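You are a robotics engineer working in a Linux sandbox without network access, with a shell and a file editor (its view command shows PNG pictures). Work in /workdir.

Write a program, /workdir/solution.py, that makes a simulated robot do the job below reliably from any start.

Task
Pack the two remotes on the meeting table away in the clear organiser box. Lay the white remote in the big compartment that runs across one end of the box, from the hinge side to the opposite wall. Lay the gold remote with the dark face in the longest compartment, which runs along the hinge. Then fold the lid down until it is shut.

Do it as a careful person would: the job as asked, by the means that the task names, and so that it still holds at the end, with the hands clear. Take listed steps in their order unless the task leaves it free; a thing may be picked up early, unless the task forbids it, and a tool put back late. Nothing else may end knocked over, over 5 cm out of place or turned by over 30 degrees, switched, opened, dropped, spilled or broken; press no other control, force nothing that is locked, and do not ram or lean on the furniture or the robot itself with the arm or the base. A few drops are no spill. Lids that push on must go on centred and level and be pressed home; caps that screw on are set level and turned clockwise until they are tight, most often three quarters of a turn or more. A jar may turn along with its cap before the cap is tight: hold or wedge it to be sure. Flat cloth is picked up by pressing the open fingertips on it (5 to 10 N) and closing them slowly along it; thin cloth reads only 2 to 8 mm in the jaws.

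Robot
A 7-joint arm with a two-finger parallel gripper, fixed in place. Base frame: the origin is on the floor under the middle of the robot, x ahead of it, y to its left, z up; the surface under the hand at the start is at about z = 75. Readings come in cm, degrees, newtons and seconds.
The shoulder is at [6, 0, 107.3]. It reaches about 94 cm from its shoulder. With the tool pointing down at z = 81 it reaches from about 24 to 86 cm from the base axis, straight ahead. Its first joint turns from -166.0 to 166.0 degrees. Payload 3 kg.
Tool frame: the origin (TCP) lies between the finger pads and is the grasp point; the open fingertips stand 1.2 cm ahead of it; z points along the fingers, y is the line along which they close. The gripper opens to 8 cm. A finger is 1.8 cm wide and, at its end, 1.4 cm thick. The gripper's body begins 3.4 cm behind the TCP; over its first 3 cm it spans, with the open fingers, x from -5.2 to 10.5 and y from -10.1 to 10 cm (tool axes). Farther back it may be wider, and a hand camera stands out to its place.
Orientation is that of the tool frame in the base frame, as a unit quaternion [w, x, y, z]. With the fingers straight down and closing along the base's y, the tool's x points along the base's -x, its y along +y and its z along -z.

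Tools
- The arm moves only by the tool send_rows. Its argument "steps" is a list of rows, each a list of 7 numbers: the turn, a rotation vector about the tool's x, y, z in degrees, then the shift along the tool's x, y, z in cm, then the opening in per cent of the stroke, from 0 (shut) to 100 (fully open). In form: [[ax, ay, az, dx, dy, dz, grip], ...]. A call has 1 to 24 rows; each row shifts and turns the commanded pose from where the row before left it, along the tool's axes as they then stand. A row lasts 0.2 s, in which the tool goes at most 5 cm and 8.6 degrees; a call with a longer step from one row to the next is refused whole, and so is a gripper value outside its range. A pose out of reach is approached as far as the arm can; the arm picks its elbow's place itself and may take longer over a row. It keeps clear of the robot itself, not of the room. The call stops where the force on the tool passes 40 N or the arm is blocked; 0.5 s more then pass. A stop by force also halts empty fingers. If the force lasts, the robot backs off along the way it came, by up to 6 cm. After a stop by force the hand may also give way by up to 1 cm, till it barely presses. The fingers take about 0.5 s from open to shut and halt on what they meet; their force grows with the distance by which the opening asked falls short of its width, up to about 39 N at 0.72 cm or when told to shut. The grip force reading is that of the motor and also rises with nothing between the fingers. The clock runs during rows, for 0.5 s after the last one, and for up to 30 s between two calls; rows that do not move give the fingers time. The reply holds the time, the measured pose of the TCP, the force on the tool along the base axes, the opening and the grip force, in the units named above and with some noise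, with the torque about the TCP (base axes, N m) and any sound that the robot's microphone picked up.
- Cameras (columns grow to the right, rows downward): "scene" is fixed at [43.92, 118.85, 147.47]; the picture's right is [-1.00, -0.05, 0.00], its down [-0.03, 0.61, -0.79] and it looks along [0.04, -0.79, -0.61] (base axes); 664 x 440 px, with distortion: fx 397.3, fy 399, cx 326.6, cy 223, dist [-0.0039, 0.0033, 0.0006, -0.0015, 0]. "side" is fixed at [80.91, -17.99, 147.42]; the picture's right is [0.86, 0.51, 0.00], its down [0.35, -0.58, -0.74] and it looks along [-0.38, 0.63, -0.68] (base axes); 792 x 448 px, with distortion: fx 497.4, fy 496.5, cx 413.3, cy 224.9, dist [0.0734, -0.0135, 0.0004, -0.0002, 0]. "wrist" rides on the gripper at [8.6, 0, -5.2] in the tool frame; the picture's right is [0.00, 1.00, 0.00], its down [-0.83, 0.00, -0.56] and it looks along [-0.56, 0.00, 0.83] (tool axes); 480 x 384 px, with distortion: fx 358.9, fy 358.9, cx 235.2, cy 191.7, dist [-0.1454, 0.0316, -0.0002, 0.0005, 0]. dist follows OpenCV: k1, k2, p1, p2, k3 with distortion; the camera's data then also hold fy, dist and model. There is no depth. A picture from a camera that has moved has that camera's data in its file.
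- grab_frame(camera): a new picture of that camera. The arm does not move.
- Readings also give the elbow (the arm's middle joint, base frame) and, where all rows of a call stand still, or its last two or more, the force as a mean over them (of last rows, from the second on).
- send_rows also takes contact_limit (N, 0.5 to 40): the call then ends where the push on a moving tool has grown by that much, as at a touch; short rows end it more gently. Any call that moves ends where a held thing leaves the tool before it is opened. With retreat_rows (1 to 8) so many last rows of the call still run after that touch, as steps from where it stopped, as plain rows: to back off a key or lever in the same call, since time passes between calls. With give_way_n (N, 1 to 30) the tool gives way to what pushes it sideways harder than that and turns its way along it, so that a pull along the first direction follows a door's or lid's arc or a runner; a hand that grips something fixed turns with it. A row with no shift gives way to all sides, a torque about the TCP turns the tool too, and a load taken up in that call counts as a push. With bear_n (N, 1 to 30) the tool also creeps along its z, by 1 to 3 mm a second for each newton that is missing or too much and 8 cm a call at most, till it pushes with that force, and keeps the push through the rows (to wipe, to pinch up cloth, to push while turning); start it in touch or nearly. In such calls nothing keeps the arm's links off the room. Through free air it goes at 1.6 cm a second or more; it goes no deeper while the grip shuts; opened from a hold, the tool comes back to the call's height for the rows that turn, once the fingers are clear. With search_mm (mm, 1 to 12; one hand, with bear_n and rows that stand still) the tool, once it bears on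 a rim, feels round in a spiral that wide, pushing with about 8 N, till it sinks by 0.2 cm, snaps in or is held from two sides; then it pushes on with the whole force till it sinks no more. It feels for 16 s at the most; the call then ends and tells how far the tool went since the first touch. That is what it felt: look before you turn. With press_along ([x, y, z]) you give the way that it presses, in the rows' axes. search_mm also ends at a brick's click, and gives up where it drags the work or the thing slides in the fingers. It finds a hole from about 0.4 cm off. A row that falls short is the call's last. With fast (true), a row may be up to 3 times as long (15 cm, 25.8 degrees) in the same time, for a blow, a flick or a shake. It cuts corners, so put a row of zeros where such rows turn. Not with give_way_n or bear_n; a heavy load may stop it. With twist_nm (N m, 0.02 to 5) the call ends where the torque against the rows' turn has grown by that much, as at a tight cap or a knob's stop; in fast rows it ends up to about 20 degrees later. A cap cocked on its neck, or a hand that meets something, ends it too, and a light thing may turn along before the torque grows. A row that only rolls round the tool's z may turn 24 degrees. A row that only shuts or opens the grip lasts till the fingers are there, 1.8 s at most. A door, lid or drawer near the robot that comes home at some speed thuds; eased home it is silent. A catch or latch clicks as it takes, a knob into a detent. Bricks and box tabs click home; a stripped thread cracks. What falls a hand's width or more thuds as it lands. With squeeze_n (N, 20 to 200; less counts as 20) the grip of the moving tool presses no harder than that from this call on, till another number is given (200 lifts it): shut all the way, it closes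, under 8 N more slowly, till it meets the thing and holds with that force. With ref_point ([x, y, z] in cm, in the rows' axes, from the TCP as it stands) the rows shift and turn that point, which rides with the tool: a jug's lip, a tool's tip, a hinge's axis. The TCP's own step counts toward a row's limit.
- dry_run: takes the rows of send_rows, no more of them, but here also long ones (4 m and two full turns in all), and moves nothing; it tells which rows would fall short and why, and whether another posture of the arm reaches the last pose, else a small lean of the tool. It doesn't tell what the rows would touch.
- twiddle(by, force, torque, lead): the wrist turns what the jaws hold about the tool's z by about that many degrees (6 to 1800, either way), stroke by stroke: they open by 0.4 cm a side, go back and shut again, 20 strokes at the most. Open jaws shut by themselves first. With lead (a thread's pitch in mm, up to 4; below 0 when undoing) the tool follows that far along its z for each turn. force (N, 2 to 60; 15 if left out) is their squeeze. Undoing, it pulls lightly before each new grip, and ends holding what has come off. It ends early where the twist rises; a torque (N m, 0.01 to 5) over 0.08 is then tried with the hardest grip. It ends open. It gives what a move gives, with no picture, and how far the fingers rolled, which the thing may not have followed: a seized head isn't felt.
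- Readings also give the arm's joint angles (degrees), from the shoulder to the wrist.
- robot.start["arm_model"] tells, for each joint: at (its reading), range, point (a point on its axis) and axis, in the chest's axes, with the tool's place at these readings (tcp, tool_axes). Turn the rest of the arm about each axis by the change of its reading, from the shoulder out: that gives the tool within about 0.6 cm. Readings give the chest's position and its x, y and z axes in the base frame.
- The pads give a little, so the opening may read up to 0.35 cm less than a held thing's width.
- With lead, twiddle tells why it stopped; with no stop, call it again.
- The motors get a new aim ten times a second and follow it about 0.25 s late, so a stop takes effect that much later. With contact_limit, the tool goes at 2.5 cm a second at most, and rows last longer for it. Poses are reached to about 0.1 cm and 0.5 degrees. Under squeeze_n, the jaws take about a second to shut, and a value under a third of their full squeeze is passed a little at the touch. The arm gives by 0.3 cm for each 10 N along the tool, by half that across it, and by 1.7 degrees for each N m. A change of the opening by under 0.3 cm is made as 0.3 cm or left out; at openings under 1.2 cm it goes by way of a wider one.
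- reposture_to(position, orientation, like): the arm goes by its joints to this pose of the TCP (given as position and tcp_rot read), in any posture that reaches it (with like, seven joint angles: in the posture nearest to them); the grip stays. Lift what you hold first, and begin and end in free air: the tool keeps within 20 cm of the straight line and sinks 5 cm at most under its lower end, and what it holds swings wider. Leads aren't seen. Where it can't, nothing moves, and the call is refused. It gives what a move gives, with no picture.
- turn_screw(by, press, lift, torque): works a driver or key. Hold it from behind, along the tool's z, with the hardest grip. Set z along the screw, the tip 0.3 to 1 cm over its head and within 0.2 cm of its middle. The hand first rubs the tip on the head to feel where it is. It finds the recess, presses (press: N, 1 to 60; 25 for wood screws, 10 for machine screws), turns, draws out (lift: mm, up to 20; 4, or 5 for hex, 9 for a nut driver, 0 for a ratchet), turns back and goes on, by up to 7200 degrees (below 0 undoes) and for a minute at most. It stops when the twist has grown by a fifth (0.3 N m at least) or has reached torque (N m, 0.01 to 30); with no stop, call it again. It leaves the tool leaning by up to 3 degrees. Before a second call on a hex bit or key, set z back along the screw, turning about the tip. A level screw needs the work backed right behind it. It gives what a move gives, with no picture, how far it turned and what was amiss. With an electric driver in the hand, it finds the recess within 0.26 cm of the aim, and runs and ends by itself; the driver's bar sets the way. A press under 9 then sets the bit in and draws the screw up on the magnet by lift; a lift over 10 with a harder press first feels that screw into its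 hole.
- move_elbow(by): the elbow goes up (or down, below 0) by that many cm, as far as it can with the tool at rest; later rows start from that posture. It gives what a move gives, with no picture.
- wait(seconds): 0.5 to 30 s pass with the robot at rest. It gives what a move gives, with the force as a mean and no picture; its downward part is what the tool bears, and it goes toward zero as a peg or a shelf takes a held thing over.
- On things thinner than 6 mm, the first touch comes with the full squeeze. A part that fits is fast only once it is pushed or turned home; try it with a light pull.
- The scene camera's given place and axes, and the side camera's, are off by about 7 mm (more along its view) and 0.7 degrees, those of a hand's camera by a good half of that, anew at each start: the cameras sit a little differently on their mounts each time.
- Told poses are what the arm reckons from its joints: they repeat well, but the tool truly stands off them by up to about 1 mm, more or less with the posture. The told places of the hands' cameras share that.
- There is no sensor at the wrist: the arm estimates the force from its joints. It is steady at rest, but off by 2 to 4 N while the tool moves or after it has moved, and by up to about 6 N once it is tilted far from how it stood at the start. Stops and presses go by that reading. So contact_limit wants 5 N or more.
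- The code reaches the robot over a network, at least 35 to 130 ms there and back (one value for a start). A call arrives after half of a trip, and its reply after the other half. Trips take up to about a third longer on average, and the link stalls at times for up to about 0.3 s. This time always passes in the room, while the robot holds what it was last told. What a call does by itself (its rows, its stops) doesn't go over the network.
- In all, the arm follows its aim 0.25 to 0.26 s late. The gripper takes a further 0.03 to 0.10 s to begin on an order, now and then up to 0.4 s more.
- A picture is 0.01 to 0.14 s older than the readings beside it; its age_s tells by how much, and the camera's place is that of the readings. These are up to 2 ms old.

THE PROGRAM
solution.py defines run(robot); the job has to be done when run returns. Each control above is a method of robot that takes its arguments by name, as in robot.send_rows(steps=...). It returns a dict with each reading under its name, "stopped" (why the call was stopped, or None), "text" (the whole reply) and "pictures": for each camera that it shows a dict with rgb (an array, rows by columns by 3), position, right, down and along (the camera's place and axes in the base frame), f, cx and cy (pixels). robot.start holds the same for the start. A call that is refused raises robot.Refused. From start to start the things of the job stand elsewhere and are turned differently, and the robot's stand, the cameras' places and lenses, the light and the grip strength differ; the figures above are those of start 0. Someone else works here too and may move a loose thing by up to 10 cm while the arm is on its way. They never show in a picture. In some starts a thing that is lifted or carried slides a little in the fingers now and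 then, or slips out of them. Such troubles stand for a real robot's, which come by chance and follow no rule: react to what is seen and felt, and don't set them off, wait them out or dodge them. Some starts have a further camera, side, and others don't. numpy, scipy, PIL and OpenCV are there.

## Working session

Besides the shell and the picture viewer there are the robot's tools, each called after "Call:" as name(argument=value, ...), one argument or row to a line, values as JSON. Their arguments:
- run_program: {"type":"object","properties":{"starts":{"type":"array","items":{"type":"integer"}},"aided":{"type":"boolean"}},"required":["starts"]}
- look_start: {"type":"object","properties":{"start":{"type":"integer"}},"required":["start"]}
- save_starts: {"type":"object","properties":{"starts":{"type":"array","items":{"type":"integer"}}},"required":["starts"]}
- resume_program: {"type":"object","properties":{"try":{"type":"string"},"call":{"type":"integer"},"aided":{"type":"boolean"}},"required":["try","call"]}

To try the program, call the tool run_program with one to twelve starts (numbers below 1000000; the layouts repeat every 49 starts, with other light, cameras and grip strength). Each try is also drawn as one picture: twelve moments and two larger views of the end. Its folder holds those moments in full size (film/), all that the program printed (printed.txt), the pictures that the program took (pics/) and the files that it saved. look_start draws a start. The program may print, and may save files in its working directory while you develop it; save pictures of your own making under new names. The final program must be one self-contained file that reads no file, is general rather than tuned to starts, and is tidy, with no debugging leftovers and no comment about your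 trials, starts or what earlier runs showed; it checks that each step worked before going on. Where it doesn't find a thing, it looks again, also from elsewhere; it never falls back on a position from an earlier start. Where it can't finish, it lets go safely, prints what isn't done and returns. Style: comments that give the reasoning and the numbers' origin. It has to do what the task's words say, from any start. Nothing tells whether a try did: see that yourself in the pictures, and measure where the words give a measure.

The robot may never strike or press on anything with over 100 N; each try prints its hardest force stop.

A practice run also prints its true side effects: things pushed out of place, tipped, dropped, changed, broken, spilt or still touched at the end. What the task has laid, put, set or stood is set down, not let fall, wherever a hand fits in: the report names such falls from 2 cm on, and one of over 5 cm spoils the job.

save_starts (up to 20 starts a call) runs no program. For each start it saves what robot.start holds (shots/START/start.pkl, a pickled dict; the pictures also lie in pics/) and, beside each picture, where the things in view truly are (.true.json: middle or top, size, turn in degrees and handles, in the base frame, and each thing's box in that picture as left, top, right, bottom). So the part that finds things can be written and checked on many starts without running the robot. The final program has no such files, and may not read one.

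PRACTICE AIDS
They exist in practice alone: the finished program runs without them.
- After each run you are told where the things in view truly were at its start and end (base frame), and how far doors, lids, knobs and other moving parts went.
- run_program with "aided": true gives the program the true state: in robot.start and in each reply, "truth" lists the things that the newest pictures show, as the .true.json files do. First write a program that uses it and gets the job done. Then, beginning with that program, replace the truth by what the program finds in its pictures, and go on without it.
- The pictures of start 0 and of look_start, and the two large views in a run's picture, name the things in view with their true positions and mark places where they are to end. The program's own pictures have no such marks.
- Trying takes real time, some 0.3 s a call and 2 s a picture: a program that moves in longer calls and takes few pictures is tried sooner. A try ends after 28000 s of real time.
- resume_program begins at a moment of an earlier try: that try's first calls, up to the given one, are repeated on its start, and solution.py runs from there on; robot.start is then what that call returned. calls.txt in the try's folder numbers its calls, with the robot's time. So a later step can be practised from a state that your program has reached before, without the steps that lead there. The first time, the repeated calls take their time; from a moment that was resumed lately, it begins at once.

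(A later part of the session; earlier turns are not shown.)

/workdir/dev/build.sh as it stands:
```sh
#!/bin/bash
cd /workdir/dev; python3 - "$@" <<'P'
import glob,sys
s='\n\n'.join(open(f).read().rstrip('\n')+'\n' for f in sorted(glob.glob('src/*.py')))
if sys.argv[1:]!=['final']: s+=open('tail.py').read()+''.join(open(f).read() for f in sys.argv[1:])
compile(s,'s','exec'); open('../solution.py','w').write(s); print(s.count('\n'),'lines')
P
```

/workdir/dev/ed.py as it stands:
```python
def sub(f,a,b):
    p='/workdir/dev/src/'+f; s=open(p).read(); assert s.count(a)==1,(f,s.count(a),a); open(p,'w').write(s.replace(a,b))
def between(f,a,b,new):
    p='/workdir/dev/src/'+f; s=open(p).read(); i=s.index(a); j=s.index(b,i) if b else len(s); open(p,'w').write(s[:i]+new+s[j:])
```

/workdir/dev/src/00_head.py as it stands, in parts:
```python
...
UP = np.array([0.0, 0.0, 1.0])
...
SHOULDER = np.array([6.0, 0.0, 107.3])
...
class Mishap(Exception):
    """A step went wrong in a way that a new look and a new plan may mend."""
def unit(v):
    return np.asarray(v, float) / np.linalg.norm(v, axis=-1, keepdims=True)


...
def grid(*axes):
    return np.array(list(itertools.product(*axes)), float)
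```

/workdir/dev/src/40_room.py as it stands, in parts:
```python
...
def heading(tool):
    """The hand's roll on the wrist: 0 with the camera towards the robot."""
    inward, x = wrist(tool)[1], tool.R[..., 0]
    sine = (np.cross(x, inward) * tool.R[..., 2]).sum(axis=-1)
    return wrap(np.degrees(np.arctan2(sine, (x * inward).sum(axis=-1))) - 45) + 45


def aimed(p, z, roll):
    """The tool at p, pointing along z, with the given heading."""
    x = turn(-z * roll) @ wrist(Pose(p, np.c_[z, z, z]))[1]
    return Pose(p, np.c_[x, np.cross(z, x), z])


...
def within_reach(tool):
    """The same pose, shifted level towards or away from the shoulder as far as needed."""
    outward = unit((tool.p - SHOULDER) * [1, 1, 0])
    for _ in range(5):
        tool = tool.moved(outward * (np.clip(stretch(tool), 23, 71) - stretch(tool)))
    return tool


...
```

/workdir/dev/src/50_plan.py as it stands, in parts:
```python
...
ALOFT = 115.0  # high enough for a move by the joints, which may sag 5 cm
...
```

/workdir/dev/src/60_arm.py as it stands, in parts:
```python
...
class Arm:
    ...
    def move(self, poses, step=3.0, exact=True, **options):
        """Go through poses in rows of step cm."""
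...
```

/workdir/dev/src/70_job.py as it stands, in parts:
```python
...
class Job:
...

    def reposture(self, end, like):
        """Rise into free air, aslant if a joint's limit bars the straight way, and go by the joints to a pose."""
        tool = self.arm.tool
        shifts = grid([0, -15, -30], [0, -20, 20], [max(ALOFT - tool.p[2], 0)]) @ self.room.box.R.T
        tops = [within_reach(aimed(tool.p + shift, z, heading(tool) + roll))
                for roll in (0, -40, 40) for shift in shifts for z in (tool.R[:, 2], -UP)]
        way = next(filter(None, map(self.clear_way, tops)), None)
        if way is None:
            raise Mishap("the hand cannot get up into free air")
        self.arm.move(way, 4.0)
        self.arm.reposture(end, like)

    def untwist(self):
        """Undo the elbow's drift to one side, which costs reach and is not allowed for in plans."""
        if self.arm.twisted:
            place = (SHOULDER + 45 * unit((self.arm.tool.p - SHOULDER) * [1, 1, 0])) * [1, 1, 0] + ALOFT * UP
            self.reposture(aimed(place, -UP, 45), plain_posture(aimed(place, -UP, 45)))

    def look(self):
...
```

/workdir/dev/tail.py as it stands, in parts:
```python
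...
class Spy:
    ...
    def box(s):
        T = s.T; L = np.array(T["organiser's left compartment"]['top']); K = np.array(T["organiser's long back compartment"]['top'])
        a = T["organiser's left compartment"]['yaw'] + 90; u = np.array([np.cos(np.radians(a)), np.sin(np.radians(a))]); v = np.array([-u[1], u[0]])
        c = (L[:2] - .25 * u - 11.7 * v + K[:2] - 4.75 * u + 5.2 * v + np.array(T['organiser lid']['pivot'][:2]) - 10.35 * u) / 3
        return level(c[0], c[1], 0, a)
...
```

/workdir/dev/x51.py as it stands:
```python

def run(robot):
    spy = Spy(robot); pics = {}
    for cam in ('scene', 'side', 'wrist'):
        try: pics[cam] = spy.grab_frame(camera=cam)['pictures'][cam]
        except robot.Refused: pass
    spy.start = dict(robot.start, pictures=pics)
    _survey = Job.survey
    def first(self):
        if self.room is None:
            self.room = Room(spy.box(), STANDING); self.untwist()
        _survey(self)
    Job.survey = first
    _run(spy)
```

```bash
cd /workdir/dev; python3 - <<'P'
from ed import *
f='70_job.py'
between(f,'    def reposture(self, end, like):','    def untwist','''    def reposture(self, end, like):
        """Rise into free air, and go by the joints to a pose there.

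        The wrist bends only 33 degrees backwards.  Where it has come to work on that side,
        the hand can rise only if it leans outwards, in line with the forearm.
        """
        tool = self.arm.tool
        outward = unit((tool.p - SHOULDER) * [1, 1, 0])
        shifts = grid([0, -15], [0, -20, 20], [max(ALOFT - tool.p[2], 0)]) @ self.room.box.R.T
        tops = [within_reach(aimed(tool.p + shift, z, heading(tool))) for shift in shifts
                for z in (tool.R[:, 2], unit(outward - UP), unit(2 * outward - UP), -UP)]
        way = next(filter(None, map(self.clear_way, tops)), None)
        if way is None:
            raise Mishap("the hand cannot get up into free air")
        self.arm.move(way, 4.0)
        self.arm.reposture(end, like)

''')
P
./build.sh x51.py
```

```text
1750 lines
```

Call:
resume_program(
  try="050_start134",
  call=193,
  aided=true,
)

```text
start 134: the program ran to its end; ended at 454 s after 41 calls; force stops 0; side effects: none; picture: runs/053_start134/film.png
truly, at the start (base frame, cm): white office remote middle [81.8, 36.7, 75.9], turned -142.0 degrees; organiser's left compartment top [63.7, 37.7, 75.2], turned -90.0 degrees; gold remote middle [43.0, 16.1, 75.9], turned -21.0 degrees; organiser's long back compartment top [68.2, 20.8, 75.2], turned -90.0 degrees; organiser lid middle [74.1, 26.0, 90.4], turned to 86.0 degrees (shut 0.0, open 191.0)
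truly, at the end (base frame, cm): white office remote middle [64.6, 37.5, 76.1], turned -92.0 degrees; organiser's left compartment top [64.3, 37.7, 75.2], turned -91.0 degrees; gold remote middle [68.7, 20.1, 76.1], turned 6.0 degrees; organiser's long back compartment top [68.4, 20.7, 75.2], turned -91.0 degrees; organiser lid middle [64.0, 26.0, 81.3], turned to -0.0 degrees (shut 0.0, open 191.0); organiser latch middle [53.4, 26.2, 80.0], turned to 25.9 degrees (shut 0.0, open 80.0); organiser box middle [63.8, 26.0, 77.7], turned -91.0 degrees; mode key middle [67.4, 20.8, 77.1], slid to -0.0 (shut 0.0, open 0.1); swing key middle [67.5, 19.6, 77.1], slid to -0.0 (shut 0.0, open 0.1); fan key middle [68.6, 20.9, 77.1], slid to -0.0 (shut 0.0, open 0.1); minus key middle [68.1, 16.7, 77.1], slid to -0.0 (shut 0.0, open 0.1); clean key middle [68.9, 17.9, 77.1], slid to -0.0 (shut 0.0, open 0.1); power key middle [69.7, 21.0, 77.1], slid to -0.0 (shut 0.0, open 0.1); lock key middle [60.6, 36.4, 77.1], slid to -0.0 (shut 0.0, open 0.1); lock key middle [70.0, 18.0, 77.1], slid to -0.0 (shut 0.0, open 0.1); light key middle [61.7, 36.4, 77.1], slid to -0.0 (shut 0.0, open 0.1)
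truly, parts that move: organiser lid turns from 0 (shut) to 191 (open) degrees: 86 at the start, -0 to 86.4 on the way, -0 at the end; minus key slides from 0 (shut) to 1 (open) mm: -0 at the start, -0 to -0 on the way, -0 at the end; timer key slides from 0 (shut) to 1 (open) mm: -0 at the start, -0 to -0 on the way, -0 at the end; clean key slides from 0 (shut) to 1 (open) mm: -0 at the start, -0 to -0 on the way, -0 at the end; eco key slides from 0 (shut) to 1 (open) mm: -0 at the start, -0 to -0 on the way, -0 at the end; plus key slides from 0 (shut) to 1 (open) mm: -0 at the start, -0 to -0 on the way, -0 at the end; quiet key slides from 0 (shut) to 1 (open) mm: -0 at the start, -0 to -0 on the way, -0 at the end; swing key slides from 0 (shut) to 1 (open) mm: -0 at the start, -0 to -0 on the way, -0 at the end
```

```bash
cd /workdir/dev; head -34 ../runs/053*/log.txt | cut -c1-170
```

```text
#1 pic scene 
#2 pic side 
#3 pic wrist 
#4 dry would fall short: row 4, 5 (row 4: joint 1, 5, 6 at its end (1 is at the shoulder); short by 5.9 cm and 1.0 degrees; another posture of the arm reaches the last po
#6 t388.1  reposture<untwist<first n8 p[66.6, 15.59, 115.0] F[0.2, -2.3, -0.9] w7.96 q[164, -15, -140, 92, 158, -33, -81]   
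     lid 86.4 box [63.9 26.1] -1 | [ 0.6 11.5 76.1] -1 0 | [ 5.  -5.8 76.1] 97 0
#7 t393.1 reposture_to reposture<reposture<untwist<first n0 p[49.55, 11.12, 114.99] F[-0.6, -1.3, -0.7] w7.96 q[15, -20, 0, 128, 0, 72, -45]   
#8 t394.0  open<survey<first n1 p[49.56, 11.14, 114.99] F[-0.6, -1.4, -0.7] w7.96 q[15, -20, 0, 128, 0, 72, -45]   
#9 pic scene survey<first
#10 pic side survey<first
#11 t400.9  overhead<survey<first n9 p[52.92, 22.54, 107.0] F[-1.7, -1.6, -0.5] w7.96 q[16, -4, 10, 124, 1, 60, 0]   
#12 pic wrist look<survey<first
#13 t405.5  overhead<survey<first n17 p[56.16, 35.77, 106.92] F[-2.6, -1.5, 0.0] w7.96 q[24, 12, 13, 103, -3, 65, 93]   
#14 pic wrist look<survey<first
#15 t410.8  overhead<survey<first n22 p[60.88, 19.36, 107.03] F[-1.3, 0.3, -0.9] w7.96 q[8, 6, 12, 111, -2, 63, -32]   
#16 t412.9  overhead<survey<first n7 p[62.33, 13.96, 106.99] F[-2.8, -0.9, -0.8] w7.96 q[3, 6, 11, 112, -1, 63, -72]   
#17 pic wrist look<survey<first
== survey box [63.97 25.99] -0.96 fix [ 0.1   0.21 -0.12  0.08 -0.14 -0.11] 18.2s 
#19 t417.2  go<inspect n13 p[52.04, 20.99, 106.95] F[-1.8, -0.7, 0.2] w7.96 q[8, -7, 16, 127, 2, 60, -2]   
#20 t418.1  open<inspect n1 p[52.08, 20.99, 106.98] F[-1.5, -0.9, 0.6] w7.96 q[8, -7, 16, 126, 2, 60, -2]   
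#21 pic wrist look<inspect
   met 0.7708333333333334 [63.97 25.99  0.  ] -0.9601778227534419
== refit_box box [63.97 25.99] -0.96 fix [ 0.1   0.21 -0.12  0.08 -0.14 -0.11] 0.0s True
   label 0.09490496 [ 0.87 -0.    1.11]
   lid seen 86.0
   in place white 0.8803352 [ 0.79 11.65 77.  ]
   in place gold 0.7748425 [ 5.17 -5.62 77.  ]
   hold 54 36.31882273903686 [  9.    29.2   22.4   70.43 -16.19  73.87 -57.69] [ 0.   -0.17 -0.98]
#23 t422.3  reposture<begin_swing<swing_lid<fold_lid n3 p[52.02, 20.97, 115.05] F[-0.8, -1.3, -0.1] w7.96 q[8, -10, 16, 118, 3, 72, -2]   
#24 t424.4 reposture_to reposture<reposture<begin_swing<swing_lid<fold_lid n0 p[72.89, 29.48, 115.01] F[-2.1, -1.5, 0.7] w7.96 q[9, 29, 22, 70, -16, 74, -58]   
#25 pic scene fixed_shots<check_box<begin_swing<swing_lid<fold_l
#26 pic side fixed_shots<check_box<begin_swing<swing_lid<fold_l
   boxcheck [0.95 0.7  0.63] [ 0.   5.4 10.5]
   boxcheck [0.87 0.66 0.56] [0.3 3.9 6.9]
```

```bash
cd /workdir/dev; python3 - <<'P'
from ed import *
f='70_job.py'
sub(f,'''        tops = [within_reach(aimed(tool.p + shift, z, heading(tool))) for shift in shifts
                for z in (tool.R[:, 2], unit(outward - UP), unit(2 * outward - UP), -UP)]
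''','''        pointings = (tool.R[:, 2], unit(outward - UP), unit(2 * outward - UP), -UP)
        tops = (within_reach(aimed(tool.p + shift, z, heading(tool) + roll))
                for roll, shift, z in itertools.product((0, -60, 60), shifts, pointings))
''')
P
./build.sh
```

```text
1737 lines
```

Call:
run_program(
  starts=[144,134,131,135,136,137,138,139,140,141,142,143],
  aided=true,
)

```text
start 144: the program ran to its end; ended at 400 s after 225 calls; force stops 0; side effects: gold remote was let fall 4 cm into its place; picture: runs/054_start144/film.png
truly, at the start (base frame, cm): white office remote middle [74.8, 41.5, 75.9], turned 169.0 degrees; organiser's left compartment top [58.7, 42.7, 75.2], turned -90.0 degrees; gold remote middle [35.7, 13.1, 75.9], turned 35.0 degrees; organiser's long back compartment top [63.2, 25.8, 75.2], turned -90.0 degrees; organiser lid middle [69.1, 31.0, 90.4], turned to 86.0 degrees (shut 0.0, open 191.0); organiser latch middle [67.0, 31.0, 101.0], turned to 26.0 degrees (shut 0.0, open 80.0); power key middle [36.2, 14.4, 76.9], slid to -0.0 (shut 0.0, open 0.1); fan key middle [35.2, 13.7, 76.9], slid to -0.0 (shut 0.0, open 0.1); mode key middle [34.3, 13.1, 76.9], slid to -0.0 (shut 0.0, open 0.1); sleep key middle [35.9, 12.8, 76.9], slid to -0.0 (shut 0.0, open 0.1); swing key middle [35.0, 12.1, 76.9], slid to -0.0 (shut 0.0, open 0.1); eco key middle [35.5, 11.4, 76.9], slid to -0.0 (shut 0.0, open 0.1); timer key middle [36.1, 10.6, 76.9], slid to -0.0 (shut 0.0, open 0.1); plus key middle [38.4, 10.9, 76.9], slid to -0.0 (shut 0.0, open 0.1); minus key middle [36.9, 9.8, 76.9], slid to -0.0 (shut 0.0, open 0.1)
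truly, at the end (base frame, cm): white office remote middle [59.6, 42.6, 76.1], turned 88.0 degrees; organiser's left compartment top [59.4, 42.7, 75.2], turned -91.0 degrees; gold remote middle [63.0, 27.2, 76.1], turned -6.0 degrees; organiser's long back compartment top [63.6, 25.7, 75.2], turned -91.0 degrees; organiser lid middle [59.2, 31.0, 81.3], turned to -0.0 degrees (shut 0.0, open 191.0); organiser latch middle [48.5, 31.1, 80.0], turned to 25.9 degrees (shut 0.0, open 80.0); organiser box middle [58.9, 31.0, 77.7], turned -91.0 degrees; timer key middle [61.6, 25.2, 77.1], slid to -0.0 (shut 0.0, open 0.1); minus key middle [61.7, 24.0, 77.1], slid to -0.0 (shut 0.0, open 0.1); eco key middle [61.7, 26.1, 77.1], slid to -0.0 (shut 0.0, open 0.1); swing key middle [61.8, 27.0, 77.1], slid to -0.0 (shut 0.0, open 0.1); mode key middle [61.9, 28.2, 77.1], slid to -0.0 (shut 0.0, open 0.1); clean key middle [62.7, 25.0, 77.1], slid to -0.0 (shut 0.0, open 0.1); fan key middle [63.0, 28.1, 77.1], slid to -0.0 (shut 0.0, open 0.1); plus key middle [63.5, 23.8, 77.1], slid to -0.0 (shut 0.0, open 0.1); light key middle [64.0, 25.8, 77.1], slid to -0.0 (shut 0.0, open 0.1)
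truly, parts that move: organiser lid turns from 0 (shut) to 191 (open) degrees: 86 at the start, -0 to 86 on the way, -0 at the end; organiser latch turns from 0 (shut) to 80 (open) degrees: 26 at the start, 25.9 to 26 on the way, 25.9 at the end; power key slides from 0 (shut) to 1 (open) mm: -0 at the start, -0 to -0 on the way, -0 at the end; fan key slides from 0 (shut) to 1 (open) mm: -0 at the start, -0 to -0 on the way, -0 at the end; mode key slides from 0 (shut) to 1 (open) mm: -0 at the start, -0 to -0 on the way, -0 at the end; sleep key slides from 0 (shut) to 1 (open) mm: -0 at the start, -0 to -0 on the way, -0 at the end; swing key slides from 0 (shut) to 1 (open) mm: -0 at the start, -0 to -0 on the way, -0 at the end; eco key slides from 0 (shut) to 1 (open) mm: -0 at the start, -0 to -0 on the way, -0 at the end
Mishap: stopped in row 4: the held thing left the tool; the commanded pose is now the measured one

start 134: the program ran to its end; ended at 387 s after 204 calls; force stops 0; side effects: gold remote was let fall 4 cm into its place; picture: runs/054_start134/film.png
truly, at the start (base frame, cm): white office remote middle [81.8, 36.7, 75.9], turned -142.0 degrees; organiser's left compartment top [63.7, 37.7, 75.2], turned -90.0 degrees; gold remote middle [43.0, 16.1, 75.9], turned -21.0 degrees; organiser's long back compartment top [68.2, 20.8, 75.2], turned -90.0 degrees; organiser lid middle [74.1, 26.0, 90.4], turned to 86.0 degrees (shut 0.0, open 191.0)
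truly, at the end (base frame, cm): white office remote middle [64.6, 37.6, 76.1], turned -91.0 degrees; organiser's left compartment top [64.2, 37.8, 75.2], turned -91.0 degrees; gold remote middle [68.7, 23.4, 76.1], turned 3.0 degrees; organiser's long back compartment top [68.4, 20.9, 75.2], turned -91.0 degrees; organiser lid middle [64.0, 26.1, 81.3], turned to -0.0 degrees (shut 0.0, open 191.0); organiser latch middle [53.3, 26.2, 80.0], turned to 25.9 degrees (shut 0.0, open 80.0); organiser box middle [63.8, 26.1, 77.7], turned -91.0 degrees; eco key middle [67.6, 22.1, 77.1], slid to -0.0 (shut 0.0, open 0.1); mode key middle [67.5, 24.2, 77.1], slid to -0.0 (shut 0.0, open 0.1); minus key middle [67.9, 20.0, 77.1], slid to -0.0 (shut 0.0, open 0.1); fan key middle [68.6, 24.2, 77.1], slid to -0.0 (shut 0.0, open 0.1); lock key middle [60.6, 36.4, 77.1], slid to -0.0 (shut 0.0, open 0.1); plus key middle [69.7, 20.1, 77.1], slid to -0.0 (shut 0.0, open 0.1); power key middle [69.8, 24.3, 77.1], slid to -0.0 (shut 0.0, open 0.1); light key middle [61.7, 36.4, 77.1], slid to -0.0 (shut 0.0, open 0.1); turbo key middle [62.8, 36.4, 77.1], slid to -0.0 (shut 0.0, open 0.1)
truly, parts that move: organiser lid turns from 0 (shut) to 191 (open) degrees: 86 at the start, -0 to 86.5 on the way, -0 at the end; organiser latch turns from 0 (shut) to 80 (open) degrees: 26 at the start, 25.9 to 26 on the way, 25.9 at the end; power key slides from 0 (shut) to 1 (open) mm: -0 at the start, -0 to -0 on the way, -0 at the end; plus key slides from 0 (shut) to 1 (open) mm: -0 at the start, -0 to -0 on the way, -0 at the end; fan key slides from 0 (shut) to 1 (open) mm: -0 at the start, -0 to -0 on the way, -0 at the end; minus key slides from 0 (shut) to 1 (open) mm: -0 at the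 start, -0 to -0 on the way, -0 at the end; lock key slides from 0 (shut) to 1 (open) mm: -0 at the start, -0 to -0 on the way, -0 at the end; mode key slides from 0 (shut) to 1 (open) mm: -0 at the start, -0 to -0 on the way, -0 at the end

start 131: the program ran to its end; ended at 269 s after 155 calls; force stops 0; side effects: none; picture: runs/054_start131/film.png
truly, at the start (base frame, cm): white office remote middle [21.0, 77.1, 75.9], turned -71.0 degrees; organiser's left compartment top [42.3, 53.7, 75.2], turned 0.0 degrees; gold remote middle [34.9, 32.2, 75.9], turned -150.0 degrees; organiser's long back compartment top [59.2, 58.2, 75.2], turned 0.0 degrees; organiser lid middle [54.0, 64.1, 90.4], turned to 86.0 degrees (shut 0.0, open 191.0); organiser latch middle [54.0, 62.0, 101.0], turned to 26.0 degrees (shut 0.0, open 80.0)
truly, at the end (base frame, cm): white office remote middle [42.3, 53.6, 76.1], turned 180.0 degrees; organiser's left compartment top [42.3, 53.8, 75.2], turned 0.0 degrees; gold remote middle [58.7, 57.4, 76.1], turned -81.0 degrees; organiser's long back compartment top [59.2, 58.2, 75.2], turned 0.0 degrees; organiser lid middle [54.0, 53.8, 81.3], turned to -0.0 degrees (shut 0.0, open 191.0); organiser latch middle [54.0, 43.1, 80.0], turned to 26.0 degrees (shut 0.0, open 80.0); minus key middle [43.8, 52.3, 77.1], slid to -0.0 (shut 0.0, open 0.1); power key middle [42.3, 52.4, 77.1], slid to -0.0 (shut 0.0, open 0.1); plus key middle [40.8, 52.4, 77.1], slid to -0.0 (shut 0.0, open 0.1); mode key middle [43.2, 54.0, 77.1], slid to -0.0 (shut 0.0, open 0.1); fan key middle [41.4, 54.0, 77.1], slid to -0.0 (shut 0.0, open 0.1); swing key middle [43.6, 55.3, 77.1], slid to -0.0 (shut 0.0, open 0.1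); sleep key middle [42.3, 55.4, 77.1], slid to -0.0 (shut 0.0, open 0.1); turbo key middle [41.1, 55.4, 77.1], slid to -0.0 (shut 0.0, open 0.1); eco key middle [43.6, 56.4, 77.1], slid to -0.0 (shut 0.0, open 0.1); organiser box middle [54.0, 53.5, 77.7], turned 0.0 degrees
truly, parts that move: organiser lid turns from 0 (shut) to 191 (open) degrees: 86 at the start, -0 to 86.3 on the way, -0 at the end; organiser latch turns from 0 (shut) to 80 (open) degrees: 26 at the start, 26 to 26 on the way, 26 at the end; minus key slides from 0 (shut) to 1 (open) mm: -0 at the start, -0 to -0 on the way, -0 at the end; mode key slides from 0 (shut) to 1 (open) mm: -0 at the start, -0 to -0 on the way, -0 at the end; plus key slides from 0 (shut) to 1 (open) mm: -0 at the start, -0 to -0 on the way, -0 at the end; fan key slides from 0 (shut) to 1 (open) mm: -0 at the start, -0 to -0 on the way, -0 at the end; power key slides from 0 (shut) to 1 (open) mm: -0 at the start, -0 to -0 on the way, -0 at the end; timer key slides from 0 (shut) to 1 (open) mm: -0 at the start, -0 to -0 on the way, -0 at the end
Mishap: stopped in row 6: the held thing left the tool; the commanded pose is now the measured one
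Mishap: stopped in row 17: the held thing left the tool; the commanded pose is now the measured one

start 135: the program ran to its end; ended at 158 s after 98 calls; force stops 0; side effects: gold remote was let fall 4 cm into its place; picture: runs/054_start135/film.png
truly, at the start (base frame, cm): white office remote middle [39.2, 40.5, 75.9], turned 68.0 degrees; organiser's left compartment top [58.7, 37.7, 75.2], turned -90.0 degrees; gold remote middle [36.9, 20.5, 75.9], turned 162.0 degrees; organiser's long back compartment top [63.2, 20.8, 75.2], turned -90.0 degrees; organiser lid middle [69.1, 26.0, 90.4], turned to 86.0 degrees (shut 0.0, open 191.0); organiser latch middle [67.0, 26.0, 101.0], turned to 26.0 degrees (shut 0.0, open 80.0)
truly, at the end (base frame, cm): white office remote middle [58.4, 37.7, 76.1], turned 90.0 degrees; organiser's left compartment top [58.8, 37.7, 75.2], turned -90.0 degrees; gold remote middle [62.7, 22.1, 76.1], turned 174.0 degrees; organiser's long back compartment top [63.2, 20.8, 75.2], turned -90.0 degrees; organiser lid middle [58.7, 26.0, 81.3], turned to -0.0 degrees (shut 0.0, open 191.0); organiser latch middle [48.0, 26.0, 80.0], turned to 26.0 degrees (shut 0.0, open 80.0); organiser box middle [58.5, 26.0, 77.7], turned -90.0 degrees; power key middle [61.5, 21.4, 77.1], slid to -0.0 (shut 0.0, open 0.1); light key middle [61.7, 23.5, 77.1], slid to -0.0 (shut 0.0, open 0.1); lock key middle [61.8, 24.4, 77.1], slid to -0.0 (shut 0.0, open 0.1); fan key middle [62.6, 21.3, 77.1], slid to -0.0 (shut 0.0, open 0.1); sleep key middle [62.7, 22.4, 77.1], slid to -0.0 (shut 0.0, open 0.1); plus key middle [62.2, 25.5, 77.1], slid to -0.0 (shut 0.0, open 0.1); mode key middle [63.8, 21.1, 77.1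], slid to -0.0 (shut 0.0, open 0.1); minus key middle [64.0, 25.3, 77.1], slid to -0.0 (shut 0.0, open 0.1); minus key middle [57.2, 36.2, 77.1], slid to -0.0 (shut 0.0, open 0.1)
truly, parts that move: organiser lid turns from 0 (shut) to 191 (open) degrees: 86 at the start, -0 to 86 on the way, -0 at the end; organiser latch turns from 0 (shut) to 80 (open) degrees: 26 at the start, 26 to 26 on the way, 26 at the end; minus key slides from 0 (shut) to 1 (open) mm: -0 at the start, -0 to -0 on the way, -0 at the end; mode key slides from 0 (shut) to 1 (open) mm: -0 at the start, -0 to -0 on the way, -0 at the end; plus key slides from 0 (shut) to 1 (open) mm: -0 at the start, -0 to -0 on the way, -0 at the end; fan key slides from 0 (shut) to 1 (open) mm: -0 at the start, -0 to -0 on the way, -0 at the end; power key slides from 0 (shut) to 1 (open) mm: -0 at the start, -0 to -0 on the way, -0 at the end; swing key slides from 0 (shut) to 1 (open) mm: -0 at the start, -0 to -0 on the way, -0 at the end

start 136: the program ran to its end; ended at 188 s after 106 calls; force stops 0; side effects: gold remote was let fall 4 cm into its place; picture: runs/054_start136/film.png
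truly, at the start (base frame, cm): white office remote middle [46.6, 66.6, 75.9], turned -168.0 degrees; organiser's left compartment top [63.7, 47.7, 75.2], turned -90.0 degrees; gold remote middle [44.0, 21.2, 75.9], turned 149.0 degrees; organiser's long back compartment top [68.2, 30.8, 75.2], turned -90.0 degrees; organiser lid middle [74.1, 36.0, 90.4], turned to 86.0 degrees (shut 0.0, open 191.0)
truly, at the end (base frame, cm): white office remote middle [64.5, 47.6, 76.1], turned 89.0 degrees; organiser's left compartment top [63.8, 47.7, 75.2], turned -90.0 degrees; gold remote middle [67.2, 29.1, 76.1], turned 173.0 degrees; organiser's long back compartment top [68.2, 30.8, 75.2], turned -90.0 degrees; organiser lid middle [63.7, 36.0, 81.3], turned to -0.0 degrees (shut 0.0, open 191.0); organiser latch middle [53.1, 36.0, 80.0], turned to 26.0 degrees (shut 0.0, open 80.0); organiser box middle [63.5, 36.0, 77.7], turned -90.0 degrees; power key middle [65.9, 28.4, 77.1], slid to -0.0 (shut 0.0, open 0.1); turbo key middle [66.1, 29.6, 77.1], slid to -0.0 (shut 0.0, open 0.1); light key middle [66.2, 30.5, 77.1], slid to -0.0 (shut 0.0, open 0.1); lock key middle [66.3, 31.4, 77.1], slid to -0.0 (shut 0.0, open 0.1); plus key middle [66.7, 32.5, 77.1], slid to -0.0 (shut 0.0, open 0.1); fan key middle [67.1, 28.3, 77.1], slid to -0.0 (shut 0.0, open 0.1); sleep key middle [67.2, 29.4, 77.1], slid to -0.0 (shut 0.0, open 0.1); clean key middle [67.5, 31.3, 77.1], slid to -0.0 (shut 0.0, open 0.1); mode key middle [68.2, 28.1, 77.1], slid to -0.0 (shut 0.0, open 0.1)
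truly, parts that move: organiser lid turns from 0 (shut) to 191 (open) degrees: 86 at the start, -0 to 86 on the way, -0 at the end; organiser latch turns from 0 (shut) to 80 (open) degrees: 26 at the start, 26 to 26 on the way, 26 at the end; minus key slides from 0 (shut) to 1 (open) mm: -0 at the start, -0 to -0 on the way, -0 at the end; plus key slides from 0 (shut) to 1 (open) mm: -0 at the start, -0 to -0 on the way, -0 at the end; mode key slides from 0 (shut) to 1 (open) mm: -0 at the start, -0 to -0 on the way, -0 at the end; fan key slides from 0 (shut) to 1 (open) mm: -0 at the start, -0 to -0 on the way, -0 at the end; power key slides from 0 (shut) to 1 (open) mm: -0 at the start, -0 to -0 on the way, -0 at the end; lock key slides from 0 (shut) to 1 (open) mm: -0 at the start, -0 to -0 on the way, -0 at the end

start 137: the program ran to its end; ended at 355 s after 212 calls; force stops 0; side effects: gold remote was let fall 4 cm into its place; picture: runs/054_start137/film.png
truly, at the start (base frame, cm): white office remote middle [40.4, 73.3, 75.9], turned 180.0 degrees; organiser's left compartment top [58.7, 42.7, 75.2], turned -90.0 degrees; gold remote middle [38.6, 12.1, 75.9], turned 177.0 degrees; organiser's long back compartment top [63.2, 25.8, 75.2], turned -90.0 degrees; organiser lid middle [69.1, 31.0, 90.4], turned to 86.0 degrees (shut 0.0, open 191.0)
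truly, at the end (base frame, cm): white office remote middle [58.6, 42.4, 76.1], turned 90.0 degrees; organiser's left compartment top [58.7, 42.6, 75.2], turned -90.0 degrees; gold remote middle [63.1, 27.0, 76.1], turned 172.0 degrees; organiser's long back compartment top [63.3, 25.7, 75.2], turned -90.0 degrees; organiser lid middle [58.8, 30.9, 81.3], turned to -0.0 degrees (shut 0.0, open 191.0); organiser latch middle [48.1, 30.8, 80.0], turned to 26.0 degrees (shut 0.0, open 80.0); organiser box middle [58.5, 30.9, 77.7], turned -90.0 degrees; power key middle [61.8, 26.3, 77.1], slid to -0.0 (shut 0.0, open 0.1); turbo key middle [62.0, 27.5, 77.1], slid to -0.0 (shut 0.0, open 0.1); lock key middle [62.2, 29.3, 77.1], slid to -0.0 (shut 0.0, open 0.1); fan key middle [62.9, 26.2, 77.1], slid to -0.0 (shut 0.0, open 0.1); plus key middle [62.6, 30.4, 77.1], slid to -0.0 (shut 0.0, open 0.1); mode key middle [64.1, 26.0, 77.1], slid to -0.0 (shut 0.0, open 0.1); eco key middle [64.4, 28.1, 77.1], slid to -0.0 (shut 0.0, open 0.1); minus key middle [64.4, 30.1, 77.1], slid to -0.0 (shut 0.0, open 0.1); minus key middle [57.4, 40.8, 77.1], slid to -0.0 (shut 0.0, open 0.1)
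truly, parts that move: organiser lid turns from 0 (shut) to 191 (open) degrees: 86 at the start, -0 to 86 on the way, -0 at the end; organiser latch turns from 0 (shut) to 80 (open) degrees: 26 at the start, 26 to 26 on the way, 26 at the end; minus key slides from 0 (shut) to 1 (open) mm: -0 at the start, -0 to -0 on the way, -0 at the end; plus key slides from 0 (shut) to 1 (open) mm: -0 at the start, -0 to -0 on the way, -0 at the end; timer key slides from 0 (shut) to 1 (open) mm: -0 at the start, -0 to -0 on the way, -0 at the end; clean key slides from 0 (shut) to 1 (open) mm: -0 at the start, -0 to -0 on the way, -0 at the end; lock key slides from 0 (shut) to 1 (open) mm: -0 at the start, -0 to -0 on the way, -0 at the end; eco key slides from 0 (shut) to 1 (open) mm: -0 at the start, -0 to -0 on the way, -0 at the end
Mishap: stopped in row 5: the held thing left the tool; the commanded pose is now the measured one
Mishap: stopped in row 4: the held thing left the tool; the commanded pose is now the measured one
Mishap: stopped in row 18: the held thing left the tool; the commanded pose is now the measured one

start 138: the program ran to its end; ended at 206 s after 107 calls; force stops 0; side effects: gold remote was let fall 4 cm into its place; picture: runs/054_start138/film.png
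truly, at the start (base frame, cm): white office remote middle [37.7, 50.8, 75.9], turned -113.0 degrees; organiser's left compartment top [58.7, 42.7, 75.2], turned -90.0 degrees; gold remote middle [34.2, 36.8, 75.9], turned -4.0 degrees; organiser's long back compartment top [63.2, 25.8, 75.2], turned -90.0 degrees; organiser lid middle [69.1, 31.0, 90.4], turned to 86.0 degrees (shut 0.0, open 191.0); organiser latch middle [67.0, 31.0, 101.0], turned to 26.0 degrees (shut 0.0, open 80.0)
truly, at the end (base frame, cm): white office remote middle [58.4, 42.7, 76.1], turned -90.0 degrees; organiser's left compartment top [58.7, 42.7, 75.2], turned -90.0 degrees; gold remote middle [62.6, 25.2, 76.1], turned -7.0 degrees; organiser's long back compartment top [63.1, 25.8, 75.2], turned -90.0 degrees; organiser lid middle [58.7, 31.0, 81.3], turned to -0.0 degrees (shut 0.0, open 191.0); organiser latch middle [48.0, 31.0, 80.0], turned to 26.0 degrees (shut 0.0, open 80.0); organiser box middle [58.4, 31.0, 77.7], turned -90.0 degrees; timer key middle [61.2, 23.1, 77.1], slid to -0.0 (shut 0.0, open 0.1); eco key middle [61.3, 24.1, 77.1], slid to -0.0 (shut 0.0, open 0.1); swing key middle [61.4, 25.0, 77.1], slid to -0.0 (shut 0.0, open 0.1); minus key middle [61.3, 22.0, 77.1], slid to -0.0 (shut 0.0, open 0.1); mode key middle [61.6, 26.2, 77.1], slid to -0.0 (shut 0.0, open 0.1); clean key middle [62.3, 23.0, 77.1], slid to -0.0 (shut 0.0, open 0.1); quiet key middle [62.5, 23.9, 77.1], slid to -0.0 (shut 0.0, open 0.1); sleep key middle [62.6, 24.9, 77.1], slid to -0.0 (shut 0.0, open 0.1); fan key middle [62.7, 26.0, 77.1], slid to -0.0 (shut 0.0, open 0.1)
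truly, parts that move: organiser lid turns from 0 (shut) to 191 (open) degrees: 86 at the start, -0 to 86 on the way, -0 at the end; organiser latch turns from 0 (shut) to 80 (open) degrees: 26 at the start, 26 to 26 on the way, 26 at the end; plus key slides from 0 (shut) to 1 (open) mm: -0 at the start, -0 to -0 on the way, -0 at the end; lock key slides from 0 (shut) to 1 (open) mm: -0 at the start, -0 to -0 on the way, -0 at the end; light key slides from 0 (shut) to 1 (open) mm: -0 at the start, -0 to -0 on the way, -0 at the end; clean key slides from 0 (shut) to 1 (open) mm: -0 at the start, -0 to -0 on the way, -0 at the end; turbo key slides from 0 (shut) to 1 (open) mm: -0 at the start, -0 to -0 on the way, -0 at the end; minus key slides from 0 (shut) to 1 (open) mm: -0 at the start, -0 to -0 on the way, -0 at the end

start 139: the program ran to its end; ended at 363 s after 205 calls; force stops 0; side effects: gold remote was let fall 4 cm into its place; picture: runs/054_start139/film.png
truly, at the start (base frame, cm): white office remote middle [21.0, 69.8, 75.9], turned 106.0 degrees; organiser's left compartment top [53.8, 50.5, 75.2], turned -45.0 degrees; gold remote middle [55.1, 13.5, 75.9], turned -151.0 degrees; organiser's long back compartment top [68.8, 41.7, 75.2], turned -45.0 degrees; organiser lid middle [69.4, 49.6, 90.4], turned to 86.0 degrees (shut 0.0, open 191.0)
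truly, at the end (base frame, cm): white office remote middle [53.8, 50.7, 76.1], turned 136.0 degrees; organiser's left compartment top [53.8, 50.5, 75.2], turned -45.0 degrees; gold remote middle [68.9, 40.7, 76.1], turned 39.0 degrees; organiser's long back compartment top [68.9, 41.8, 75.2], turned -45.0 degrees; organiser lid middle [62.1, 42.2, 81.3], turned to -0.0 degrees (shut 0.0, open 191.0); organiser latch middle [54.5, 34.7, 80.0], turned to 26.0 degrees (shut 0.0, open 80.0); organiser box middle [61.9, 42.1, 77.7], turned -45.0 degrees; minus key middle [54.1, 48.7, 77.1], slid to -0.0 (shut 0.0, open 0.1); power key middle [53.0, 49.8, 77.1], slid to -0.0 (shut 0.0, open 0.1); mode key middle [54.8, 50.4, 77.1], slid to -0.0 (shut 0.0, open 0.1); plus key middle [51.9, 50.9, 77.1], slid to -0.0 (shut 0.0, open 0.1); mode key middle [67.5, 40.7, 77.1], slid to -0.0 (shut 0.0, open 0.1); swing key middle [56.0, 51.1, 77.1], slid to -0.0 (shut 0.0, open 0.1); fan key middle [53.5, 51.6, 77.1], slid to -0.0 (shut 0.0, open 0.1); sleep key middle [55.1, 52.0, 77.1], slid to -0.0 (shut 0.0, open 0.1); fan key middle [68.4, 41.4, 77.1], slid to -0.0 (shut 0.0, open 0.1)
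truly, parts that move: organiser lid turns from 0 (shut) to 191 (open) degrees: 86 at the start, -0 to 86 on the way, -0 at the end; organiser latch turns from 0 (shut) to 80 (open) degrees: 26 at the start, 26 to 26 on the way, 26 at the end; minus key slides from 0 (shut) to 1 (open) mm: -0 at the start, -0 to -0 on the way, -0 at the end; plus key slides from 0 (shut) to 1 (open) mm: -0 at the start, -0 to -0 on the way, -0 at the end; mode key slides from 0 (shut) to 1 (open) mm: -0 at the start, -0 to -0 on the way, -0 at the end; fan key slides from 0 (shut) to 1 (open) mm: -0 at the start, -0 to -0 on the way, -0 at the end; power key slides from 0 (shut) to 1 (open) mm: -0 at the start, -0 to -0 on the way, -0 at the end; swing key slides from 0 (shut) to 1 (open) mm: -0 at the start, -0 to -0 on the way, -0 at the end
Mishap: stopped in row 13: the held thing left the tool; the commanded pose is now the measured one
Mishap: stopped in row 5: the held thing left the tool; the commanded pose is now the measured one

start 140: the program ran to its end; ended at 494 s after 310 calls; force stops 0; side effects: gold remote was let fall 4 cm into its place; picture: runs/054_start140/film.png
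truly, at the start (base frame, cm): white office remote middle [8.7, 71.4, 75.9], turned 68.0 degrees; organiser's left compartment top [32.3, 53.7, 75.2], turned 0.0 degrees; gold remote middle [57.2, 36.0, 75.9], turned -89.0 degrees; organiser's long back compartment top [49.2, 58.2, 75.2], turned 0.0 degrees; organiser lid middle [44.0, 64.1, 90.4], turned to 86.0 degrees (shut 0.0, open 191.0)
truly, at the end (base frame, cm): white office remote middle [32.4, 53.4, 76.1], turned -4.0 degrees; organiser's left compartment top [32.3, 53.7, 75.2], turned 0.0 degrees; gold remote middle [48.1, 57.6, 76.1], turned -83.0 degrees; organiser's long back compartment top [49.2, 58.2, 75.2], turned 0.0 degrees; organiser lid middle [44.0, 53.7, 81.3], turned to -0.0 degrees (shut 0.0, open 191.0); organiser latch middle [44.1, 43.0, 80.0], turned to 26.0 degrees (shut 0.0, open 80.0); lock key middle [33.4, 49.4, 77.1], slid to -0.0 (shut 0.0, open 0.1); clean key middle [32.2, 49.5, 77.1], slid to -0.0 (shut 0.0, open 0.1); light key middle [33.5, 50.4, 77.1], slid to -0.0 (shut 0.0, open 0.1); quiet key middle [32.2, 50.5, 77.1], slid to -0.0 (shut 0.0, open 0.1); timer key middle [30.9, 49.5, 77.1], slid to -0.0 (shut 0.0, open 0.1); turbo key middle [33.6, 51.5, 77.1], slid to -0.0 (shut 0.0, open 0.1); eco key middle [31.0, 50.6, 77.1], slid to -0.0 (shut 0.0, open 0.1); sleep key middle [32.3, 51.6, 77.1], slid to -0.0 (shut 0.0, open 0.1); swing key middle [31.0, 51.7, 77.1], slid to -0.0 (shut 0.0, open 0.1); fan key middle [33.3, 52.9, 77.1], slid to -0.0 (shut 0.0, open 0.1)
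truly, parts that move: organiser lid turns from 0 (shut) to 191 (open) degrees: 86 at the start, -0 to 86.1 on the way, -0 at the end; organiser latch turns from 0 (shut) to 80 (open) degrees: 26 at the start, 26 to 26 on the way, 26 at the end; plus key slides from 0 (shut) to 1 (open) mm: -0 at the start, -0 to -0 on the way, -0 at the end; power key slides from 0 (shut) to 1 (open) mm: -0 at the start, -0 to -0 on the way, -0 at the end; minus key slides from 0 (shut) to 1 (open) mm: -0 at the start, -0 to -0 on the way, -0 at the end; timer key slides from 0 (shut) to 1 (open) mm: -0 at the start, -0 to -0 on the way, -0 at the end; clean key slides from 0 (shut) to 1 (open) mm: -0 at the start, -0 to -0 on the way, -0 at the end; lock key slides from 0 (shut) to 1 (open) mm: -0 at the start, -0 to -0 on the way, -0 at the end
Mishap: the box has been moved
Mishap: the box has been moved
Mishap: the box has been moved
Mishap: the box has been moved
Mishap: stopped in row 5: the held thing left the tool; the commanded pose is now the measured one
Mishap: stopped in row 5: the held thing left the tool; the commanded pose is now the measured one
Mishap: stopped in row 11: the held thing left the tool; the commanded pose is now the measured one
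Mishap: stopped in row 5: the held thing left the tool; the commanded pose is now the measured one
Mishap: the box has been moved

start 141: the program ran to its end; ended at 178 s after 102 calls; force stops 0; side effects: gold remote was let fall 4 cm into its place; picture: runs/054_start141/film.png
truly, at the start (base frame, cm): white office remote middle [36.2, 51.9, 75.9], turned -61.0 degrees; organiser's left compartment top [58.7, 42.7, 75.2], turned -90.0 degrees; gold remote middle [39.7, 36.5, 75.9], turned 31.0 degrees; organiser's long back compartment top [63.2, 25.8, 75.2], turned -90.0 degrees; organiser lid middle [69.1, 31.0, 90.4], turned to 86.0 degrees (shut 0.0, open 191.0); organiser latch middle [67.0, 31.0, 101.0], turned to 26.0 degrees (shut 0.0, open 80.0); pen barrel middle [56.2, 5.9, 75.6], turned 176.0 degrees; pen barrel middle [58.8, 2.1, 75.6], turned 146.0 degrees; pen cap middle [61.1, 6.5, 75.8], turned 81.0 degrees; pen cap middle [63.1, 8.7, 75.8], turned -96.0 degrees
truly, at the end (base frame, cm): white office remote middle [58.4, 42.6, 76.1], turned -91.0 degrees; organiser's left compartment top [58.7, 42.7, 75.2], turned -90.0 degrees; gold remote middle [62.6, 25.3, 76.1], turned -9.0 degrees; organiser's long back compartment top [63.1, 25.8, 75.2], turned -90.0 degrees; organiser lid middle [58.7, 31.0, 81.3], turned to -0.0 degrees (shut 0.0, open 191.0); organiser latch middle [48.0, 31.0, 80.0], turned to 26.0 degrees (shut 0.0, open 80.0); organiser box middle [58.4, 31.0, 77.7], turned -90.0 degrees; timer key middle [61.1, 23.3, 77.1], slid to -0.0 (shut 0.0, open 0.1); eco key middle [61.3, 24.3, 77.1], slid to -0.0 (shut 0.0, open 0.1); swing key middle [61.4, 25.2, 77.1], slid to -0.0 (shut 0.0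, open 0.1); minus key middle [61.2, 22.2, 77.1], slid to -0.0 (shut 0.0, open 0.1); mode key middle [61.6, 26.3, 77.1], slid to -0.0 (shut 0.0, open 0.1); clean key middle [62.2, 23.2, 77.1], slid to -0.0 (shut 0.0, open 0.1); quiet key middle [62.4, 24.1, 77.1], slid to -0.0 (shut 0.0, open 0.1); sleep key middle [62.5, 25.0, 77.1], slid to -0.0 (shut 0.0, open 0.1); fan key middle [62.7, 26.2, 77.1], slid to -0.0 (shut 0.0, open 0.1)
truly, parts that move: organiser lid turns from 0 (shut) to 191 (open) degrees: 86 at the start, -0 to 86 on the way, -0 at the end; organiser latch turns from 0 (shut) to 80 (open) degrees: 26 at the start, 26 to 26 on the way, 26 at the end; power key slides from 0 (shut) to 1 (open) mm: -0 at the start, -0 to -0 on the way, -0 at the end; plus key slides from 0 (shut) to 1 (open) mm: -0 at the start, -0 to -0 on the way, -0 at the end; minus key slides from 0 (shut) to 1 (open) mm: -0 at the start, -0 to -0 on the way, -0 at the end; clean key slides from 0 (shut) to 1 (open) mm: -0 at the start, -0 to -0 on the way, -0 at the end; lock key slides from 0 (shut) to 1 (open) mm: -0 at the start, -0 to -0 on the way, -0 at the end; timer key slides from 0 (shut) to 1 (open) mm: -0 at the start, -0 to -0 on the way, -0 at the end

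start 142: the program ran to its end; ended at 160 s after 97 calls; force stops 0; side effects: gold remote was let fall 4 cm into its place; picture: runs/054_start142/film.png
truly, at the start (base frame, cm): white office remote middle [47.4, 69.0, 75.9], turned -12.0 degrees; organiser's left compartment top [58.7, 42.7, 75.2], turned -90.0 degrees; gold remote middle [39.3, 51.3, 75.9], turned -167.0 degrees; organiser's long back compartment top [63.2, 25.8, 75.2], turned -90.0 degrees; organiser lid middle [69.1, 31.0, 90.4], turned to 86.0 degrees (shut 0.0, open 191.0); organiser latch middle [67.0, 31.0, 101.0], turned to 26.0 degrees (shut 0.0, open 80.0)
truly, at the end (base frame, cm): white office remote middle [58.1, 42.5, 76.1], turned -91.0 degrees; organiser's left compartment top [58.8, 42.7, 75.2], turned -90.0 degrees; gold remote middle [62.5, 27.0, 76.1], turned 173.0 degrees; organiser's long back compartment top [63.2, 25.8, 75.2], turned -90.0 degrees; organiser lid middle [58.7, 31.0, 81.3], turned to -0.0 degrees (shut 0.0, open 191.0); organiser latch middle [48.0, 31.0, 80.0], turned to 26.0 degrees (shut 0.0, open 80.0); organiser box middle [58.5, 31.0, 77.7], turned -90.0 degrees; power key middle [61.2, 26.3, 77.1], slid to -0.0 (shut 0.0, open 0.1); turbo key middle [61.4, 27.4, 77.1], slid to -0.0 (shut 0.0, open 0.1); light key middle [61.5, 28.4, 77.1], slid to -0.0 (shut 0.0, open 0.1); lock key middle [61.6, 29.3, 77.1], slid to -0.0 (shut 0.0, open 0.1); fan key middle [62.4, 26.2, 77.1], slid to -0.0 (shut 0.0, open 0.1); sleep key middle [62.5, 27.3, 77.1], slid to -0.0 (shut 0.0, open 0.1); quiet key middle [62.6, 28.2, 77.1], slid to -0.0 (shut 0.0, open 0.1); plus key middle [62.0, 30.4, 77.1], slid to -0.0 (shut 0.0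, open 0.1); clean key middle [62.7, 29.2, 77.1], slid to -0.0 (shut 0.0, open 0.1)
truly, parts that move: organiser lid turns from 0 (shut) to 191 (open) degrees: 86 at the start, -0 to 86 on the way, -0 at the end; organiser latch turns from 0 (shut) to 80 (open) degrees: 26 at the start, 26 to 26 on the way, 26 at the end; mode key slides from 0 (shut) to 1 (open) mm: -0 at the start, -0 to -0 on the way, -0 at the end; fan key slides from 0 (shut) to 1 (open) mm: -0 at the start, -0 to -0 on the way, -0 at the end; power key slides from 0 (shut) to 1 (open) mm: -0 at the start, -0 to -0 on the way, -0 at the end; swing key slides from 0 (shut) to 1 (open) mm: -0 at the start, -0 to -0 on the way, -0 at the end; sleep key slides from 0 (shut) to 1 (open) mm: -0 at the start, -0 to -0 on the way, -0 at the end; turbo key slides from 0 (shut) to 1 (open) mm: -0 at the start, -0 to -0 on the way, -0 at the end

start 143: the program ran to its end; ended at 236 s after 131 calls; force stops 0; side effects: gold remote was let fall 4 cm into its place; picture: runs/054_start143/film.png
truly, at the start (base frame, cm): white office remote middle [63.0, 60.3, 75.9], turned -118.0 degrees; organiser's left compartment top [58.7, 47.7, 75.2], turned -90.0 degrees; gold remote middle [40.1, 15.0, 75.9], turned 104.0 degrees; organiser's long back compartment top [63.2, 30.8, 75.2], turned -90.0 degrees; organiser lid middle [69.1, 36.0, 90.4], turned to 86.0 degrees (shut 0.0, open 191.0); power key middle [38.9, 15.9, 76.9], slid to -0.0 (shut 0.0, open 0.1); organiser latch middle [67.0, 36.0, 101.0], turned to 26.0 degrees (shut 0.0, open 80.0); fan key middle [39.2, 14.8, 76.9], slid to -0.0 (shut 0.0, open 0.1); mode key middle [39.5, 13.7, 76.9], slid to -0.0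 (shut 0.0, open 0.1); plus key middle [43.0, 16.7, 76.9], slid to -0.0 (shut 0.0, open 0.1); minus key middle [43.5, 14.9, 76.9], slid to -0.0 (shut 0.0, open 0.1)
truly, at the end (base frame, cm): white office remote middle [58.8, 47.6, 76.1], turned -90.0 degrees; organiser's left compartment top [58.7, 47.7, 75.2], turned -90.0 degrees; gold remote middle [62.1, 28.5, 76.1], turned 174.0 degrees; organiser's long back compartment top [63.1, 30.8, 75.2], turned -90.0 degrees; organiser lid middle [58.6, 36.0, 81.3], turned to -0.0 degrees (shut 0.0, open 191.0); organiser latch middle [48.0, 36.0, 80.0], turned to 26.0 degrees (shut 0.0, open 80.0); organiser box middle [58.4, 36.0, 77.7], turned -90.0 degrees; power key middle [60.9, 27.8, 77.1], slid to -0.0 (shut 0.0, open 0.1); turbo key middle [61.0, 28.9, 77.1], slid to -0.0 (shut 0.0, open 0.1); light key middle [61.1, 29.9, 77.1], slid to -0.0 (shut 0.0, open 0.1); lock key middle [61.2, 30.8, 77.1], slid to -0.0 (shut 0.0, open 0.1); plus key middle [61.6, 31.9, 77.1], slid to -0.0 (shut 0.0, open 0.1); fan key middle [62.0, 27.7, 77.1], slid to -0.0 (shut 0.0, open 0.1); sleep key middle [62.1, 28.8, 77.1], slid to -0.0 (shut 0.0, open 0.1); quiet key middle [62.2, 29.7, 77.1], slid to -0.0 (shut 0.0, open 0.1); clean key middle [62.3, 30.7, 77.1], slid to -0.0 (shut 0.0, open 0.1)
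truly, parts that move: organiser lid turns from 0 (shut) to 191 (open) degrees: 86 at the start, -0 to 86 on the way, -0 at the end; power key slides from 0 (shut) to 1 (open) mm: -0 at the start, -0 to -0 on the way, -0 at the end; organiser latch turns from 0 (shut) to 80 (open) degrees: 26 at the start, 26 to 26 on the way, 26 at the end; fan key slides from 0 (shut) to 1 (open) mm: -0 at the start, -0 to -0 on the way, -0 at the end; mode key slides from 0 (shut) to 1 (open) mm: -0 at the start, -0 to -0 on the way, -0 at the end; plus key slides from 0 (shut) to 1 (open) mm: -0 at the start, -0 to -0 on the way, -0 at the end; minus key slides from 0 (shut) to 1 (open) mm: -0 at the start, -0 to -0 on the way, -0 at the end; lock key slides from 0 (shut) to 1 (open) mm: -0 at the start, -0 to -0 on the way, -0 at the end
Mishap: stopped in row 5: the held thing left the tool; the commanded pose is now the measured one
```

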